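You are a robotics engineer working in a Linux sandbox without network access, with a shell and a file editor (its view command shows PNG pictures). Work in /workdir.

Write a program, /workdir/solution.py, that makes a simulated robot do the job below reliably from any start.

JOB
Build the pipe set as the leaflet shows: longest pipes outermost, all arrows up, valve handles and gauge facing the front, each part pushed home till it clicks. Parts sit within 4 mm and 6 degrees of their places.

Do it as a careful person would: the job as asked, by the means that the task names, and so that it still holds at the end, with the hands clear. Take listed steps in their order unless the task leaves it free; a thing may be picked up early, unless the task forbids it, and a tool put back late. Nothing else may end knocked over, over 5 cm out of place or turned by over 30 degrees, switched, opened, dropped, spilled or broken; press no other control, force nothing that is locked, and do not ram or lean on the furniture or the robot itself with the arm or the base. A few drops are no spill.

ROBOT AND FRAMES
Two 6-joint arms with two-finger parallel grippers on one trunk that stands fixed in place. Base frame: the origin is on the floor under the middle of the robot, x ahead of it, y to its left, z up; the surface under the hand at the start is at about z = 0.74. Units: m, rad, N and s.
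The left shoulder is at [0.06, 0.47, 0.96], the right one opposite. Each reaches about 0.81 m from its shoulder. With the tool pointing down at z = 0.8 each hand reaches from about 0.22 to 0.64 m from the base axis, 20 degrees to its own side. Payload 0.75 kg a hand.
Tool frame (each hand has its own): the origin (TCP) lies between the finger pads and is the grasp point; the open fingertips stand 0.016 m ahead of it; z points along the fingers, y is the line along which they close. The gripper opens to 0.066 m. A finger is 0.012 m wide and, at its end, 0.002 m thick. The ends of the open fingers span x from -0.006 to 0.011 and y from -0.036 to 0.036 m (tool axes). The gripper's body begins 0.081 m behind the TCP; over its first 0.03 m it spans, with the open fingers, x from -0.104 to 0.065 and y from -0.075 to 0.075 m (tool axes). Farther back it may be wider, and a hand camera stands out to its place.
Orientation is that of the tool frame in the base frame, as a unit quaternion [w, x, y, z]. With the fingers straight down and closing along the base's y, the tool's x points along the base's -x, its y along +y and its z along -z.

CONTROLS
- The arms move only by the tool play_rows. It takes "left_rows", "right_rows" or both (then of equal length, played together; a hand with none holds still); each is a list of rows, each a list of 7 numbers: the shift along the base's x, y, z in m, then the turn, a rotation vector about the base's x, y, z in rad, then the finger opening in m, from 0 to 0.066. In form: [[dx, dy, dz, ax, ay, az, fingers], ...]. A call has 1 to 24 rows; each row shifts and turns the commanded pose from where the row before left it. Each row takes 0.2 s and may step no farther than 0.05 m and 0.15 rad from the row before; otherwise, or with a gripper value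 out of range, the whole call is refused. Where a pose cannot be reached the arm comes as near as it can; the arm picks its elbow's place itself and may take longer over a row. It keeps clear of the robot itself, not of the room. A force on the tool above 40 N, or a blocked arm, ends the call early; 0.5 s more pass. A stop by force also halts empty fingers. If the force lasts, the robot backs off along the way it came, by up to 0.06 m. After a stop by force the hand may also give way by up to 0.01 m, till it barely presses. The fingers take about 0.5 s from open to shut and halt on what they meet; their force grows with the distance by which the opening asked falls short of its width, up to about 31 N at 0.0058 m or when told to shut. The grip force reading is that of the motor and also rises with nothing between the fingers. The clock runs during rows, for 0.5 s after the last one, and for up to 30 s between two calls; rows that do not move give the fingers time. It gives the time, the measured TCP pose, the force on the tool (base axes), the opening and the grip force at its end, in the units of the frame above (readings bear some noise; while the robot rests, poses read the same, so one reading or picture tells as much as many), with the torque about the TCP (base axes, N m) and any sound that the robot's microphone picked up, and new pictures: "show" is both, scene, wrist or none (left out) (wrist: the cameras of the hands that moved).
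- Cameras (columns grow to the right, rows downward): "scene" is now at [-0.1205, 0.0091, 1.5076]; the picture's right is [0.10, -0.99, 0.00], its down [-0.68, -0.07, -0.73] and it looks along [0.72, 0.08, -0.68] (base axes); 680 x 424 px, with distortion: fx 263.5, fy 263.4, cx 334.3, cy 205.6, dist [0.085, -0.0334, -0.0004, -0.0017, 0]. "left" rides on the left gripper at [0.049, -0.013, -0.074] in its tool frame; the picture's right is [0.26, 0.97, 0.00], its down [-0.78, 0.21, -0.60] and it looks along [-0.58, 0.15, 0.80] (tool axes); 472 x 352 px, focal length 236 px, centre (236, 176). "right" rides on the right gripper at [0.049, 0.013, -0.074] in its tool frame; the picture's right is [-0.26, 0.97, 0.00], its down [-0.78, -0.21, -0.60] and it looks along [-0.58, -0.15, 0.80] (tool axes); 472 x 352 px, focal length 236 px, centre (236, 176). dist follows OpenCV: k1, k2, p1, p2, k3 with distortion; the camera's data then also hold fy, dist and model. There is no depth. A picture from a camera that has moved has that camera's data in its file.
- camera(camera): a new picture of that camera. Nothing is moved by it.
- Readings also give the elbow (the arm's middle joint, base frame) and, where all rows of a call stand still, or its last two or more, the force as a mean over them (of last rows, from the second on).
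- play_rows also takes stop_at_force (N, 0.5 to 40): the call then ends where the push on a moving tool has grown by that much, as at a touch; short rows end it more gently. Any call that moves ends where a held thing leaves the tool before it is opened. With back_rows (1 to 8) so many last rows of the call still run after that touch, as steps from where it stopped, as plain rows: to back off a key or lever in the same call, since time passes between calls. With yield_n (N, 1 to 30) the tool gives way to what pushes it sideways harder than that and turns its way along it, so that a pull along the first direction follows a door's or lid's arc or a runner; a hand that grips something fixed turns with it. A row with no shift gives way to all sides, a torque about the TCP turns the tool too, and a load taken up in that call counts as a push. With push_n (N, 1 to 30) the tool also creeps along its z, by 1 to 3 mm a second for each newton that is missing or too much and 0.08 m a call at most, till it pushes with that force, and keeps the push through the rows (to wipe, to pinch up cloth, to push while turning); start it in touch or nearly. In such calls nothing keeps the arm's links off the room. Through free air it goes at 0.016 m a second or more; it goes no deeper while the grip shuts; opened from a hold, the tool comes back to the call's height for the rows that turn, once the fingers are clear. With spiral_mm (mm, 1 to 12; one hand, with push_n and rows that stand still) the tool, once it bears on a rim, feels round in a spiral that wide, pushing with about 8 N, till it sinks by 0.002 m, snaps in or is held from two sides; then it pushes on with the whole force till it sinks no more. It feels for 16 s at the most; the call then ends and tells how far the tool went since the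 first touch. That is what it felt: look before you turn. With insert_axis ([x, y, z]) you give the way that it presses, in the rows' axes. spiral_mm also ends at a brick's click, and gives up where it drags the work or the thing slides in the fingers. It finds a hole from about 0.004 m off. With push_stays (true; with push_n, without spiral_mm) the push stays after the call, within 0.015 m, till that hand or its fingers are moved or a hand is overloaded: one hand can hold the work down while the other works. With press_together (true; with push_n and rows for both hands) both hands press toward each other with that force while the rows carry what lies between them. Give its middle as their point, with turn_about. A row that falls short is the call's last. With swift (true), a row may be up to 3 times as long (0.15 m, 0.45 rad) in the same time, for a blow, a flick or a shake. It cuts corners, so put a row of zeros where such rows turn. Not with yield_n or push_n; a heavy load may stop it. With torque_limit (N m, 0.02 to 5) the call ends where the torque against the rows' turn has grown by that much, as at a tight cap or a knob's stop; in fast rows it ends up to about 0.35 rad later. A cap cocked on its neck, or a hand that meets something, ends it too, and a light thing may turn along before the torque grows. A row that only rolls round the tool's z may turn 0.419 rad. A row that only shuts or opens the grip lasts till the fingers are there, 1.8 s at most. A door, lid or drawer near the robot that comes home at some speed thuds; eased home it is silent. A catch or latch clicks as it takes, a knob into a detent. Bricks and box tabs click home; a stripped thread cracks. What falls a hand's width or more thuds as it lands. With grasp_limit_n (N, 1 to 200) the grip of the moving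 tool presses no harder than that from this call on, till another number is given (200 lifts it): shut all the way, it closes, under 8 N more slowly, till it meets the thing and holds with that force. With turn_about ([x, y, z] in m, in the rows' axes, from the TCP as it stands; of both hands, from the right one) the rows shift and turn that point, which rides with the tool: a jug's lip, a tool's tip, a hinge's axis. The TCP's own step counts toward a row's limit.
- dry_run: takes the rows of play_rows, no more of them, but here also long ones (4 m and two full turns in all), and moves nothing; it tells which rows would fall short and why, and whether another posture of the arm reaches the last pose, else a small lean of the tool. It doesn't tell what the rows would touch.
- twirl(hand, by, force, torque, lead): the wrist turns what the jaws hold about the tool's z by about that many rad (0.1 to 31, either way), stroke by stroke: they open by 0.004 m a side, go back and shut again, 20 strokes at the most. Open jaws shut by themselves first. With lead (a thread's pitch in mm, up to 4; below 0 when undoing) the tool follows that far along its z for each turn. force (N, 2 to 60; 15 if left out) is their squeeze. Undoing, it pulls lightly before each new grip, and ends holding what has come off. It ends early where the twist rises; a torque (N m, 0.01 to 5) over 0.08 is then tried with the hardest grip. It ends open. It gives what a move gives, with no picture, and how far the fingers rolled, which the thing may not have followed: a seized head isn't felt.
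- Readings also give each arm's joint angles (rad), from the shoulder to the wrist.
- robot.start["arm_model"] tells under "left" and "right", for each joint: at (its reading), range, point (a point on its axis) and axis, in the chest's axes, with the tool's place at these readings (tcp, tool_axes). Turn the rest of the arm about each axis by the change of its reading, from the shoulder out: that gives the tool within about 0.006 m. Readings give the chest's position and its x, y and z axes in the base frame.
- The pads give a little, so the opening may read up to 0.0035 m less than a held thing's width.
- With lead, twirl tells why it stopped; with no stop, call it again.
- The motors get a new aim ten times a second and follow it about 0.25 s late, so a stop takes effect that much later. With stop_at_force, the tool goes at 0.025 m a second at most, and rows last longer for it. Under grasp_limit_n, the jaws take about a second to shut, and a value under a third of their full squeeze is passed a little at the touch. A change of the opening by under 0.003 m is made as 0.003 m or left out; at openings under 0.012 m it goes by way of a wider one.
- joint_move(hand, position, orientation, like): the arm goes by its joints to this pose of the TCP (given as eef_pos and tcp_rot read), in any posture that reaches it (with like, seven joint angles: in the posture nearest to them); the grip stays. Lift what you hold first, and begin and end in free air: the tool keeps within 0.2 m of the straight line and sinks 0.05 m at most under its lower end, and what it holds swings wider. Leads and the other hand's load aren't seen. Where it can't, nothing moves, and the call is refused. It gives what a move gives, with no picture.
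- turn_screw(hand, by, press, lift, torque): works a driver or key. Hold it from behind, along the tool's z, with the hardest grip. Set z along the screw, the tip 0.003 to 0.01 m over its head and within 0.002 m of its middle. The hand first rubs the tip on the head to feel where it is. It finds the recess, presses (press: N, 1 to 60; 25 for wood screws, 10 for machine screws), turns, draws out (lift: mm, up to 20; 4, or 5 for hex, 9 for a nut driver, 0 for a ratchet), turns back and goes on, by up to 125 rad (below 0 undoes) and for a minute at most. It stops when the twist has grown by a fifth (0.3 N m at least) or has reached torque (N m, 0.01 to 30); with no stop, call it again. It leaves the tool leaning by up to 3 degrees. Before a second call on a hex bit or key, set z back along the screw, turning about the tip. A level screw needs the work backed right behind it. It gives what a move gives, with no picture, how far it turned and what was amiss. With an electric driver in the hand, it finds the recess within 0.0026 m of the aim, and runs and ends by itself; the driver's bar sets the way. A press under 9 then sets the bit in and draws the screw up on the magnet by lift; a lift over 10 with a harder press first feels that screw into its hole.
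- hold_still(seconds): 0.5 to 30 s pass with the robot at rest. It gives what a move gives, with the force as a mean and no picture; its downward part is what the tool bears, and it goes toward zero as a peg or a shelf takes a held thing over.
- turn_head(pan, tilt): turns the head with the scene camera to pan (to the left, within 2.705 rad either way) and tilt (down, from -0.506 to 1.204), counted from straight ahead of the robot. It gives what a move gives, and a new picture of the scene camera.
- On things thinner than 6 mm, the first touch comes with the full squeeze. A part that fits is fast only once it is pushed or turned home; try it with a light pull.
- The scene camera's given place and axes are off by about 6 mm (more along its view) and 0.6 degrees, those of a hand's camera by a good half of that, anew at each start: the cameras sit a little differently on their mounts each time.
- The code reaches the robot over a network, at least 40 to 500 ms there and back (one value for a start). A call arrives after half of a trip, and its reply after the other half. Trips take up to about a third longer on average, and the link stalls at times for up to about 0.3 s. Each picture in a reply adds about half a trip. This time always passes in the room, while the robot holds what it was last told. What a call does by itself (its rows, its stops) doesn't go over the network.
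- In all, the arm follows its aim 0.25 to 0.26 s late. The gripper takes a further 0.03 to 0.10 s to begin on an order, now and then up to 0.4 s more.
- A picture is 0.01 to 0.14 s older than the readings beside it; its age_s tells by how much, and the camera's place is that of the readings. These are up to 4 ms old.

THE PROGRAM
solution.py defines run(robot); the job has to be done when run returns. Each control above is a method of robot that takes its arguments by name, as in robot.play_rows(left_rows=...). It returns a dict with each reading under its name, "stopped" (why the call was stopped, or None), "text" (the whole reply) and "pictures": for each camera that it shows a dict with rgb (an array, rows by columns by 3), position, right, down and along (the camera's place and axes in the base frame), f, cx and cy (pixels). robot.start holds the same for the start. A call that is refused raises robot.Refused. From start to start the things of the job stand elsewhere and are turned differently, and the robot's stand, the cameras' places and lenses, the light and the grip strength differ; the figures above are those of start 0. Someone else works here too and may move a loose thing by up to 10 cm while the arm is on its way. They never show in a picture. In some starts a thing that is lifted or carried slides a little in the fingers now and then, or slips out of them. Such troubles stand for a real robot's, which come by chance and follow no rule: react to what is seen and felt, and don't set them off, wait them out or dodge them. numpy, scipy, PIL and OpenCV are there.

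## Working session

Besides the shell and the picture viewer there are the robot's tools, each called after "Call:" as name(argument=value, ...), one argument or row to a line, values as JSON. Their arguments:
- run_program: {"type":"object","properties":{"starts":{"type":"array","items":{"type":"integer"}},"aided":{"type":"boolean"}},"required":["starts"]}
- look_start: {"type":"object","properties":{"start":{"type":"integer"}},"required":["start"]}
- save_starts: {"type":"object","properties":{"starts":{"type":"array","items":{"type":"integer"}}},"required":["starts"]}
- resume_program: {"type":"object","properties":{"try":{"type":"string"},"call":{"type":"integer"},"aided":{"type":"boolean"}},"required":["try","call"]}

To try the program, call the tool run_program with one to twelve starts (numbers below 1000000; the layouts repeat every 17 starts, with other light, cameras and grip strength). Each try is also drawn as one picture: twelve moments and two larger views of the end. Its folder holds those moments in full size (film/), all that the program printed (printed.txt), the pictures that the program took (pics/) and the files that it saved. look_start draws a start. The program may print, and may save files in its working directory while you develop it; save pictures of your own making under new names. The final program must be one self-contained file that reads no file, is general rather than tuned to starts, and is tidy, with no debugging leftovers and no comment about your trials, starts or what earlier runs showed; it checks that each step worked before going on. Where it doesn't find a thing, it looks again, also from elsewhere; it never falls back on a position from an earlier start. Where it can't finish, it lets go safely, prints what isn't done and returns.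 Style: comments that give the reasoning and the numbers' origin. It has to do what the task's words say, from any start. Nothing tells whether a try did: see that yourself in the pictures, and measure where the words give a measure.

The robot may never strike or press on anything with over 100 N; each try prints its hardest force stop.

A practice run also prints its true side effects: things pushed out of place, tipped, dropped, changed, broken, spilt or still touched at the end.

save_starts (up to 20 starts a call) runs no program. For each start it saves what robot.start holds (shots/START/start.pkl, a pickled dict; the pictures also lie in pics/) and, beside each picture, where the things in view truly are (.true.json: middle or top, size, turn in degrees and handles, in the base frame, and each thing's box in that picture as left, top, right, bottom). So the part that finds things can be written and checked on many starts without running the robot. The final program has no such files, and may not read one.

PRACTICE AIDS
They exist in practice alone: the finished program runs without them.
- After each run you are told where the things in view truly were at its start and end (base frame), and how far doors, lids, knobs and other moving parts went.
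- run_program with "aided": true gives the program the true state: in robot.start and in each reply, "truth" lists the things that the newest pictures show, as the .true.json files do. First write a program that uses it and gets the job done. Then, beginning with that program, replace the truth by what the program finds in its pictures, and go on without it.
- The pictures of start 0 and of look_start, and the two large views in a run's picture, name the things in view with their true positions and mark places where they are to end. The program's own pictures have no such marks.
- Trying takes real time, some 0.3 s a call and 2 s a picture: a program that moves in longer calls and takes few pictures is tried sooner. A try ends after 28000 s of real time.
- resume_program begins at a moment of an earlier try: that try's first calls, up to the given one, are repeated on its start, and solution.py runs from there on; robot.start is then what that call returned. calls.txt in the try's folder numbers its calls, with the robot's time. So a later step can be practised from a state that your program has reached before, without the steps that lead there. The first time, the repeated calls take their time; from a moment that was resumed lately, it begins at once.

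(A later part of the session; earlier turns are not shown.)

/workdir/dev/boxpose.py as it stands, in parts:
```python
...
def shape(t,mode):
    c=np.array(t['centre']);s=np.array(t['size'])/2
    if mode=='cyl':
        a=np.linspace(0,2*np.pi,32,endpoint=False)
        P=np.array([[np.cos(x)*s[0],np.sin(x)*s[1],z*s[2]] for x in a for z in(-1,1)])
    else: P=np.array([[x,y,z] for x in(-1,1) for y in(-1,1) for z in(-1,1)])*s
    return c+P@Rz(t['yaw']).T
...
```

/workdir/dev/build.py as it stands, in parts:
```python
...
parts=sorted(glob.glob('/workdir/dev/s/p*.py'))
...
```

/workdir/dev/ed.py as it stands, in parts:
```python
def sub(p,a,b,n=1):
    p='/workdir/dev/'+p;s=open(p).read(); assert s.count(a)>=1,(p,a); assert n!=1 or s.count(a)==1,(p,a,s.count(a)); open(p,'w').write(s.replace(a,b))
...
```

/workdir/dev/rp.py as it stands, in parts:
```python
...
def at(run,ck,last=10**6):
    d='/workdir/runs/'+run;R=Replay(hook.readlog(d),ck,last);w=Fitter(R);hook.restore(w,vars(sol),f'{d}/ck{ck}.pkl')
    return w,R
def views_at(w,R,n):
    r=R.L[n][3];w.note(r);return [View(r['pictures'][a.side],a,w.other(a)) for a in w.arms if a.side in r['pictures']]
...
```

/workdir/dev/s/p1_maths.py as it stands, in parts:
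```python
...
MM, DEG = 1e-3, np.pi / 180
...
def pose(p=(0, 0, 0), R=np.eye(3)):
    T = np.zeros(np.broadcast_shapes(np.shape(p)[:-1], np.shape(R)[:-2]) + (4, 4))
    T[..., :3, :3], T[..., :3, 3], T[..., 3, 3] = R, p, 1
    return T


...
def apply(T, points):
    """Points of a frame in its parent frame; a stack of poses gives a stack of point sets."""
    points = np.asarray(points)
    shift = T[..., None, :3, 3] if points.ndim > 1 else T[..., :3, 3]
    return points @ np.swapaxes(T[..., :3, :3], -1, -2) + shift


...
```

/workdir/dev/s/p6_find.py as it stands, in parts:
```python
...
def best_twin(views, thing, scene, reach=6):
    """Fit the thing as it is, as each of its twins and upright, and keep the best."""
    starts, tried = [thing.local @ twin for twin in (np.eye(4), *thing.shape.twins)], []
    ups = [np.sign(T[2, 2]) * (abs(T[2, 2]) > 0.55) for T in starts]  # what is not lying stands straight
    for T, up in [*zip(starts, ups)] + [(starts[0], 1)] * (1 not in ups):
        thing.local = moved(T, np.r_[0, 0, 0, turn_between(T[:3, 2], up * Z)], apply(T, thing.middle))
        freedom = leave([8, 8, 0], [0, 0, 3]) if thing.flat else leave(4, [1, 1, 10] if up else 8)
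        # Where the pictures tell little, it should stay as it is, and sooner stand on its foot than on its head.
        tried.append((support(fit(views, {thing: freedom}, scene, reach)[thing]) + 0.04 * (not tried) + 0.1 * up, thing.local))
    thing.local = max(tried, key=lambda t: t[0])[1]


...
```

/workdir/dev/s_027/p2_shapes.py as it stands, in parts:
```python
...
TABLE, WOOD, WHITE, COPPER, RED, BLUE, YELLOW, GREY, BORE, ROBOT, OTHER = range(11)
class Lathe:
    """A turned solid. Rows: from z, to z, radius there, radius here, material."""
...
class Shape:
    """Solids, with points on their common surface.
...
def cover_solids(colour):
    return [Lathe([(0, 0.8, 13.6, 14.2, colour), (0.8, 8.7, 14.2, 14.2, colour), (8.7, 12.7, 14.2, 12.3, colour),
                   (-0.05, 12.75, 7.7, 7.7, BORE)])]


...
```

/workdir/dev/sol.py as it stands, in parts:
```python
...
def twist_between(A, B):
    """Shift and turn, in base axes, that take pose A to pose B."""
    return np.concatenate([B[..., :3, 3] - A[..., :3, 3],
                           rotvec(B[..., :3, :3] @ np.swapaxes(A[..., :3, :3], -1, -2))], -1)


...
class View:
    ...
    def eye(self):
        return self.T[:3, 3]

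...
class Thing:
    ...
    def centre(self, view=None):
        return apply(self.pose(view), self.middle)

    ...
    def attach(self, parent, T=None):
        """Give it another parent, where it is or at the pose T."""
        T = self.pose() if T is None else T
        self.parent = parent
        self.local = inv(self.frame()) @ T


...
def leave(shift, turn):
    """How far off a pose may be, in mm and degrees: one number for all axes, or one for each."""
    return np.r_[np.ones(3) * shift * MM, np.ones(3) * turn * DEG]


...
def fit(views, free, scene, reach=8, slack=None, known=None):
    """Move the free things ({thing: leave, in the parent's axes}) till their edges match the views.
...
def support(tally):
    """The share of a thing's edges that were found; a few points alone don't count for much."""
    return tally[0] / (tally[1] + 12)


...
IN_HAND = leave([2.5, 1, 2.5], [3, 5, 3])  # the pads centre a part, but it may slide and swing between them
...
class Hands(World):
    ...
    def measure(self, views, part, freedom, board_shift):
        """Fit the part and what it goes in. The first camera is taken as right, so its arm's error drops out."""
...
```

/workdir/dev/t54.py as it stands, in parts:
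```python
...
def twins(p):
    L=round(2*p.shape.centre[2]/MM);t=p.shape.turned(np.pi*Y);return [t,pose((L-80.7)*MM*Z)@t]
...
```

View /workdir/v/a.png

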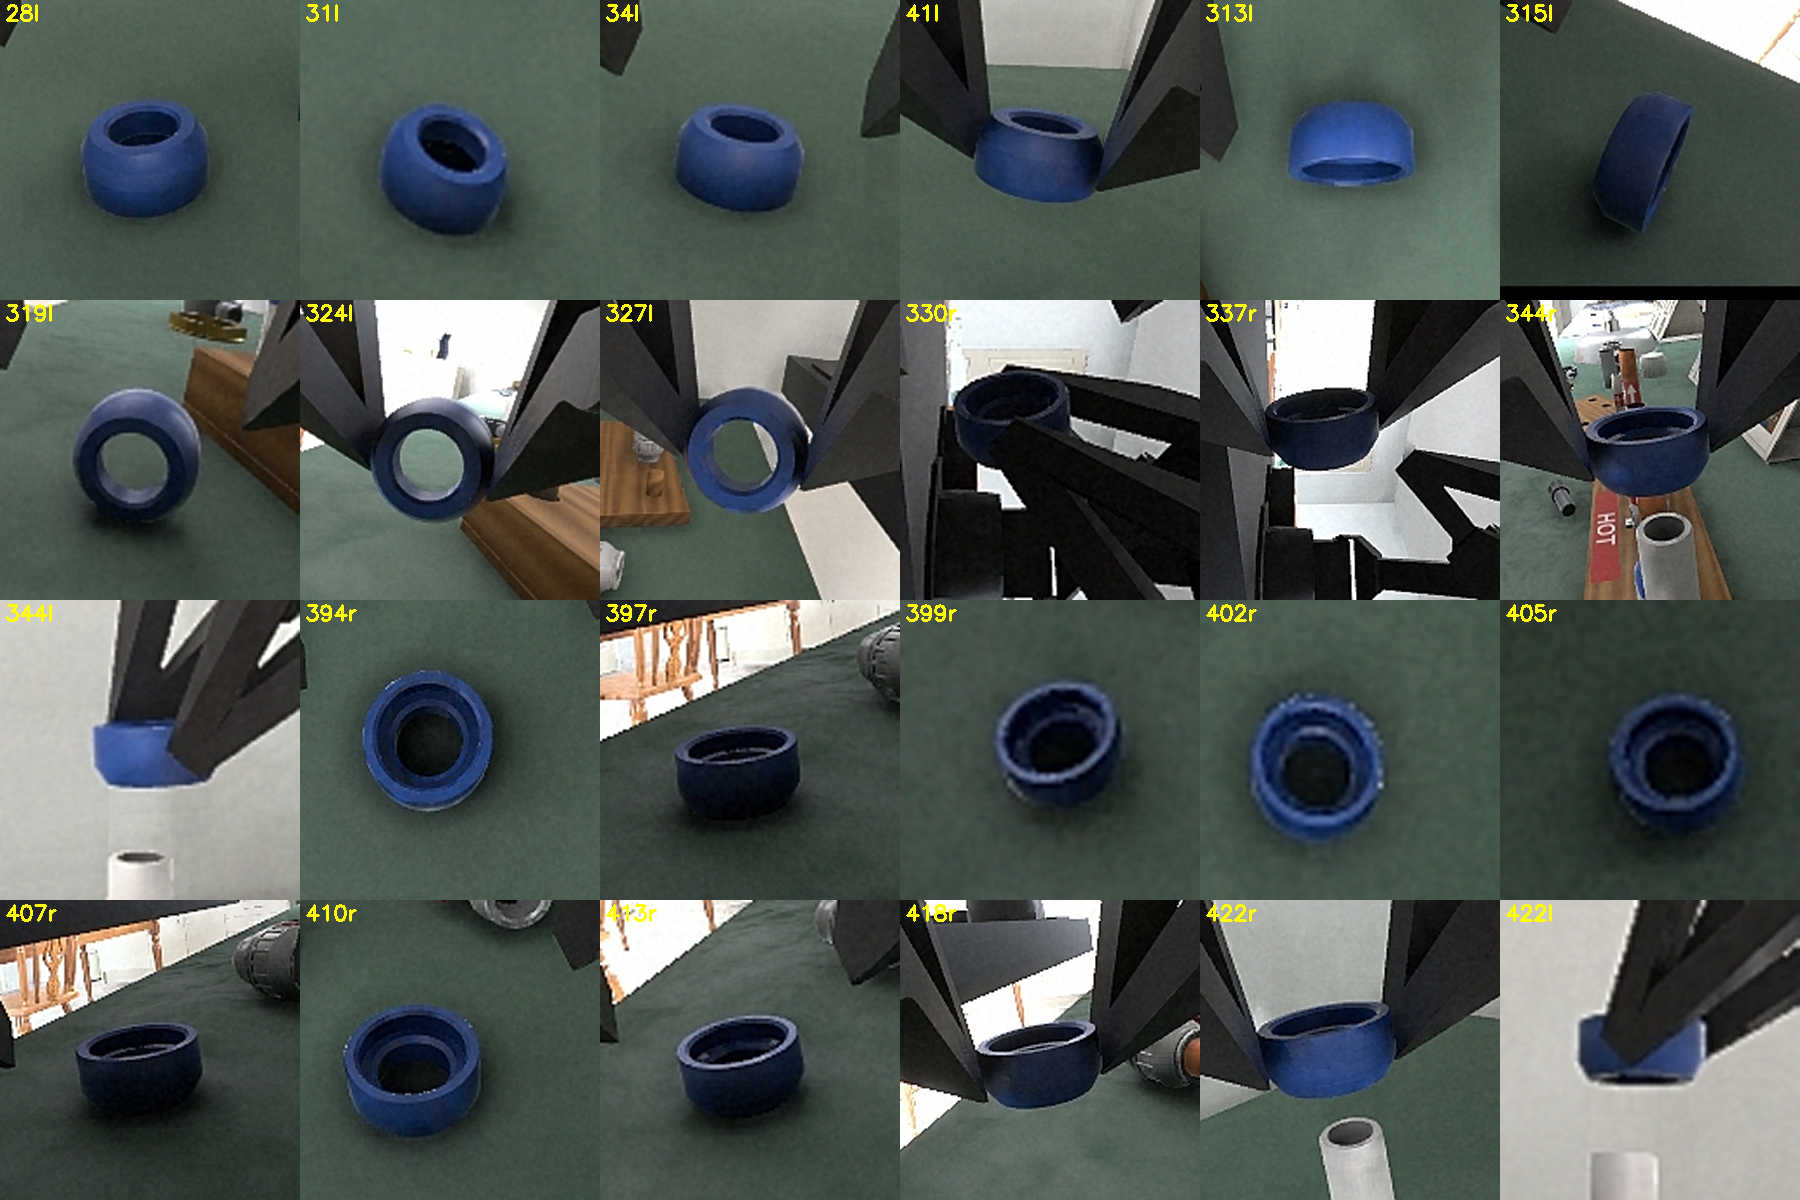

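```bash
cd /workdir/dev; cat > /tmp/e1.py <<'E'
from ed import sub, cut
sub('s/p2_shapes.py','''    return [Lathe([(0, 0.8, 13.6, 14.2, colour), (0.8, 8.7, 14.2, 14.2, colour), (8.7, 12.7, 14.2, 12.3, colour),
                   (-0.05, 12.75, 7.7, 7.7, BORE)])]''','''    """A cap with a narrow hole on top and a wide mouth below."""
    return [Lathe([(0, 0.8, 13.6, 14.2, colour), (0.8, 8.7, 14.2, 14.2, colour), (8.7, 12.7, 14.2, 12.3, colour),
                   (-0.05, 0, 11.6, 11.6, BORE), (12.7, 12.75, 7.7, 7.7, BORE)])]''')
E
PYTHONPATH=. python3 /tmp/e1.py; python3 build.py; grep -n "class Lathe" -A62 s/p2_shapes.py; cat > t65.py <<'E'
from rp import *
np.set_printoptions(precision=1,suppress=True,linewidth=220)
run='027_start122'
w,R=at(run,397);part=w.parts[7]
for calls,p,tilt in (((394,397),(0.308,-0.128,0.746),180),((399,402,405),(0.308,-0.128,0.746),180),((407,410),(0.308,-0.128,0.746),180),((413,),(0.308,-0.128,0.746),180)):
    views=sum((views_at(w,R,n) for n in calls),[])
    for r in (10.8,11.2,11.6,12,12.4):
        S=cover_solids(BLUE)[0];sh=Shape([Lathe([(0, 0.8, 13.6, 14.2, BLUE), (0.8, 8.7, 14.2, 14.2, BLUE), (8.7, 12.7, 14.2, 12.3, BLUE),(-0.05, 0, r, r, BORE), (12.7, 12.75, 7.7, 7.7, BORE)])],[np.pi*Y]);part.shape=sh
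        out=[]
        for flip in (1,0):
            part.attach(w.table,pose(np.array(p)-[0,0,.0063]));part.local=part.local@sh.twins[0] if flip else part.local
            fit(views,{part:leave(4,[1,1,10])},w.scene,8);t=fit(views,{part:leave(2,[1,1,10])},w.scene,4)[part];out+=[t.round(),round(support(t),2)]
        print(calls,r,*out)
E
python3 t65.py
```

```text
2570 lines
9:class Lathe:
10-    """A turned solid. Rows: from z, to z, radius there, radius here, material."""
11-
12-    def __init__(self, rows, at=(0, 0, 0), axis=Z):
13-        self.T = pose(np.array(at) * MM, along(axis))
14-        rows = np.array(rows, float)
15-        self.z0, self.z1, self.r0, self.r1 = rows[:, :4].T * MM
16-        self.material = rows[:, 4].astype(int)
17-        self.slope = (self.r1 - self.r0) / (self.z1 - self.z0)
18-        low, high = self.z0.min(), self.z1.max()
19-        self.centre = apply(self.T, Z * (low + high) / 2)
20-        self.radius = np.hypot((high - low) / 2, max(self.r0.max(), self.r1.max()))
21-        self.circles = sorted(set(zip(np.r_[self.z0, self.z1], np.r_[self.r0, self.r1])))
22-
23-    def cast(self, eye, rays):
24-        """Distance and material of the first hit of each ray."""
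25-        o, d = (eye - self.T[:3, 3]) @ self.T[:3, :3], rays @ self.T[:3, :3]
26-        dz, r = d[:, 2:] + 1e-12, self.r0 + self.slope * (o[2] - self.z0)
27-        dd, od, oo = (d[:, :2] ** 2).sum(1)[:, None], (d[:, :2] @ o[:2])[:, None], o[:2] @ o[:2]
28-        a, b = dd - (self.slope * dz) ** 2, od - r * self.slope * dz
29-        disc = b * b - a * (oo - r * r)
30-        t = (-b - np.sqrt(np.maximum(disc, 0))) / (a + 1e-15)
31-        z = o[2] + t * dz
32-        t = np.where((disc > 0) & (z >= self.z0) & (z <= self.z1) & (t > 0), t, np.inf)
33-        cap = (np.where(dz > 0, self.z0, self.z1) - o[2]) / dz
34-        on_cap = (oo + 2 * cap * od + cap * cap * dd < np.where(dz > 0, self.r0, self.r1) ** 2) & (cap > 0)
35-        t = np.where(on_cap, cap, t)
36-        return t.min(1), self.material[t.argmin(1)]
37-
38-    def edges(self, eye, gap):
39-        """Points and tangents of all rims, and of the flanks as they are seen from the eye."""
40-        o, points, tangents = (eye - self.T[:3, 3]) @ self.T[:3, :3], [], []
41-        for z, r in self.circles:
42-            out = ring(r, gap)
43-            points.append(r * out + z * Z)
44-            tangents.append(out[:, [1, 0, 2]] * [-1, 1, 0])
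45-        for z0, z1, r0, slope in zip(self.z0, self.z1, self.r0, self.slope):
46-            cosine, h = (r0 + slope * (o[2] - z0)) / (norm(o[:2]) + 1e-9), spread(z1 - z0, gap)
47-            for sign in (-1, 1) if abs(cosine) < 1 else ():
48-                out = spin(2, np.arctan2(o[1], o[0]) + sign * np.arccos(cosine))[:, 0]
49-                points.append(r0 * out + z0 * Z + np.outer(h, slope * out + Z))
50-                tangents.append(np.outer(np.ones(len(h)), unit(slope * out + Z)))
51-        return apply(self.T, np.vstack(points)), np.vstack(tangents) @ self.T[:3, :3].T
52-
53-    def skin(self, gap):
54-        """Points and normals all over each row, hidden ones included, and their materials."""
55-        found = []
56-        for z0, z1, r0, r1, slope, material in zip(self.z0, self.z1, self.r0, self.r1, self.slope, self.material):
57-            hoops = [(z0 + h, r0 + slope * h, 1, -slope) for h in spread(z1 - z0, gap, 1)]
58-            hoops += [(z, r, 0, up) for z, rim, up in ((z0, r0, -1), (z1, r1, 1)) for r in rim - spread(rim, gap)]
59-            for z, r, outward, up in hoops:
60-                out = ring(r, gap)
61-                found.append(np.c_[r * out + z * Z, unit(outward * out + up * Z), np.full(len(out), material)])
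62-        found = np.vstack(found)
63-        return apply(self.T, found[:, :3]), found[:, 3:6] @ self.T[:3, :3].T, found[:, 6].astype(int)
64-
65-    def contains(self, points):
66-        p = apply(inv(self.T), points)
67-        r, z = norm(p[:, :2])[:, None], p[:, 2:]
68-        return ((z > self.z0) & (z < self.z1) & (r < self.r0 + self.slope * (z - self.z0))).any(1)
69-
70-
71-class Hull:
(394, 397) 10.8 [203. 315.] 0.62 [122. 265.] 0.44
(394, 397) 11.2 [202. 298.] 0.65 [122. 265.] 0.44
(394, 397) 11.6 [200. 290.] 0.66 [122. 265.] 0.44
(394, 397) 12 [167. 289.] 0.55 [122. 265.] 0.44
(394, 397) 12.4 [155. 285.] 0.52 [122. 265.] 0.44
(399, 402, 405) 10.8 [173. 230.] 0.72 [108. 196.] 0.52
(399, 402, 405) 11.2 [169. 236.] 0.68 [108. 196.] 0.52
(399, 402, 405) 11.6 [168. 238.] 0.67 [108. 196.] 0.52
(399, 402, 405) 12 [156. 205.] 0.72 [108. 196.] 0.52
(399, 402, 405) 12.4 [131. 180.] 0.68 [108. 196.] 0.52
(407, 410) 10.8 [251. 373.] 0.65 [153. 323.] 0.46
(407, 410) 11.2 [229. 347.] 0.64 [153. 323.] 0.46
(407, 410) 11.6 [220. 338.] 0.63 [153. 323.] 0.46
(407, 410) 12 [221. 340.] 0.63 [153. 323.] 0.46
(407, 410) 12.4 [185. 336.] 0.53 [153. 323.] 0.46
(413,) 10.8 [ 91. 150.] 0.56 [ 54. 124.] 0.4
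(413,) 11.2 [100. 150.] 0.62 [ 54. 124.] 0.4
(413,) 11.6 [ 95. 140.] 0.63 [ 54. 124.] 0.4
(413,) 12 [ 84. 121.] 0.64 [ 54. 124.] 0.4
(413,) 12.4 [ 74. 111.] 0.6 [ 54. 124.] 0.4
```

```bash
cd /workdir/dev; cat > /tmp/e1.py <<'E'
from ed import sub, cut
sub('s/p2_shapes.py','(-0.05, 0, 11.6, 11.6, BORE)','(-0.05, 0, 11.4, 11.4, BORE)')
sub('s/p6_find.py','''+ 0.04 * (not tried) + 0.1 * up, thing.local))''','''+ 0.04 * (not tried) + 0.1 * (up > 0), thing.local))''')
sub('s/p6_find.py','''        tried.append((support(fit(views, {thing: freedom}, scene, reach)[thing]) + 0.04 * (not tried) + 0.1 * (up > 0), thing.local))''','''        share = support(fit(views, {thing: freedom}, scene, reach)[thing])
        tried.append((share + 0.04 * (not tried) + 0.1 * (up > 0), thing.local))''')
sub('s/p6_find.py','''        # Where the pictures tell little, it should stay as it is, and sooner stand on its foot than on its head.
        share = support(fit(views, {thing: freedom}, scene, reach)[thing])
''','''        share = support(fit(views, {thing: freedom}, scene, reach)[thing])
        # Where the pictures tell little, it should stay as it is, and sooner stand on its foot than on its head.
''')
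E
PYTHONPATH=. python3 /tmp/e1.py; python3 build.py; cat > t66.py <<'E'
"""cover in hand in 122: scores of both ways from the recorded pictures"""
from rp import *
np.set_printoptions(precision=1,suppress=True,linewidth=220)
for run,k,items in (('027_start122',7,((324,327),(337,337),(337,344),(418,418),(418,422),(418,424))),('027_start122',6,((290,290),(290,293),(290,295))),('027_start122',5,((262,262),(262,265)))):
  for ck,n in items:
    w,R=at(run,ck);part=w.parts[k];views=views_at(w,R,n);views.sort(key=lambda v:v.arm is not part.parent)
    if len(views)>1: w.measure(views,part,IN_HAND,3)
    base=part.local;out=[]
    for tw in (np.eye(4),part.shape.twins[0]):
        part.local=base@tw;f,d=fit(views,{part:IN_HAND},w.scene,10,slack=dict.fromkeys(views,0))[part];out+=[round(f-.35*d),round(f/d,2)]
    print(run,k,n,len(views),out)
w,R=at('027_start122',308);part=w.parts[7];T=part.pose();views=views_at(w,R,313)+views_at(w,R,315)
best_twin(views,part,w.scene,8);print('lying',twist_between(T,part.pose())[3:]/DEG,(part.centre()-apply(T,part.middle))*1e3,fit(views,{part:leave(2,3)},w.scene,4)[part])
E
python3 t66.py
```

```text
2571 lines
027_start122 7 327 1 [-17, np.float64(0.25), 52, np.float64(0.7)]
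027_start122 7 337 1 [21, np.float64(0.49), 36, np.float64(0.53)]
027_start122 7 344 2 [38, np.float64(0.53), 78, np.float64(0.68)]
027_start122 7 418 1 [32, np.float64(0.56), 49, np.float64(0.68)]
027_start122 7 422 2 [42, np.float64(0.55), 61, np.float64(0.67)]
027_start122 7 424 2 [28, np.float64(0.5), 59, np.float64(0.68)]
027_start122 6 290 1 [57, np.float64(0.7), 21, np.float64(0.49)]
027_start122 6 293 2 [62, np.float64(0.67), 20, np.float64(0.47)]
027_start122 6 295 2 [68, np.float64(0.7), 20, np.float64(0.48)]
027_start122 5 262 1 [60, np.float64(0.72), 21, np.float64(0.49)]
027_start122 5 265 2 [88, np.float64(0.79), 28, np.float64(0.51)]
lying [ -0.   -7.6 178.7] [ 6.1 -1.2 -1.3] [141.5 292. ]
```

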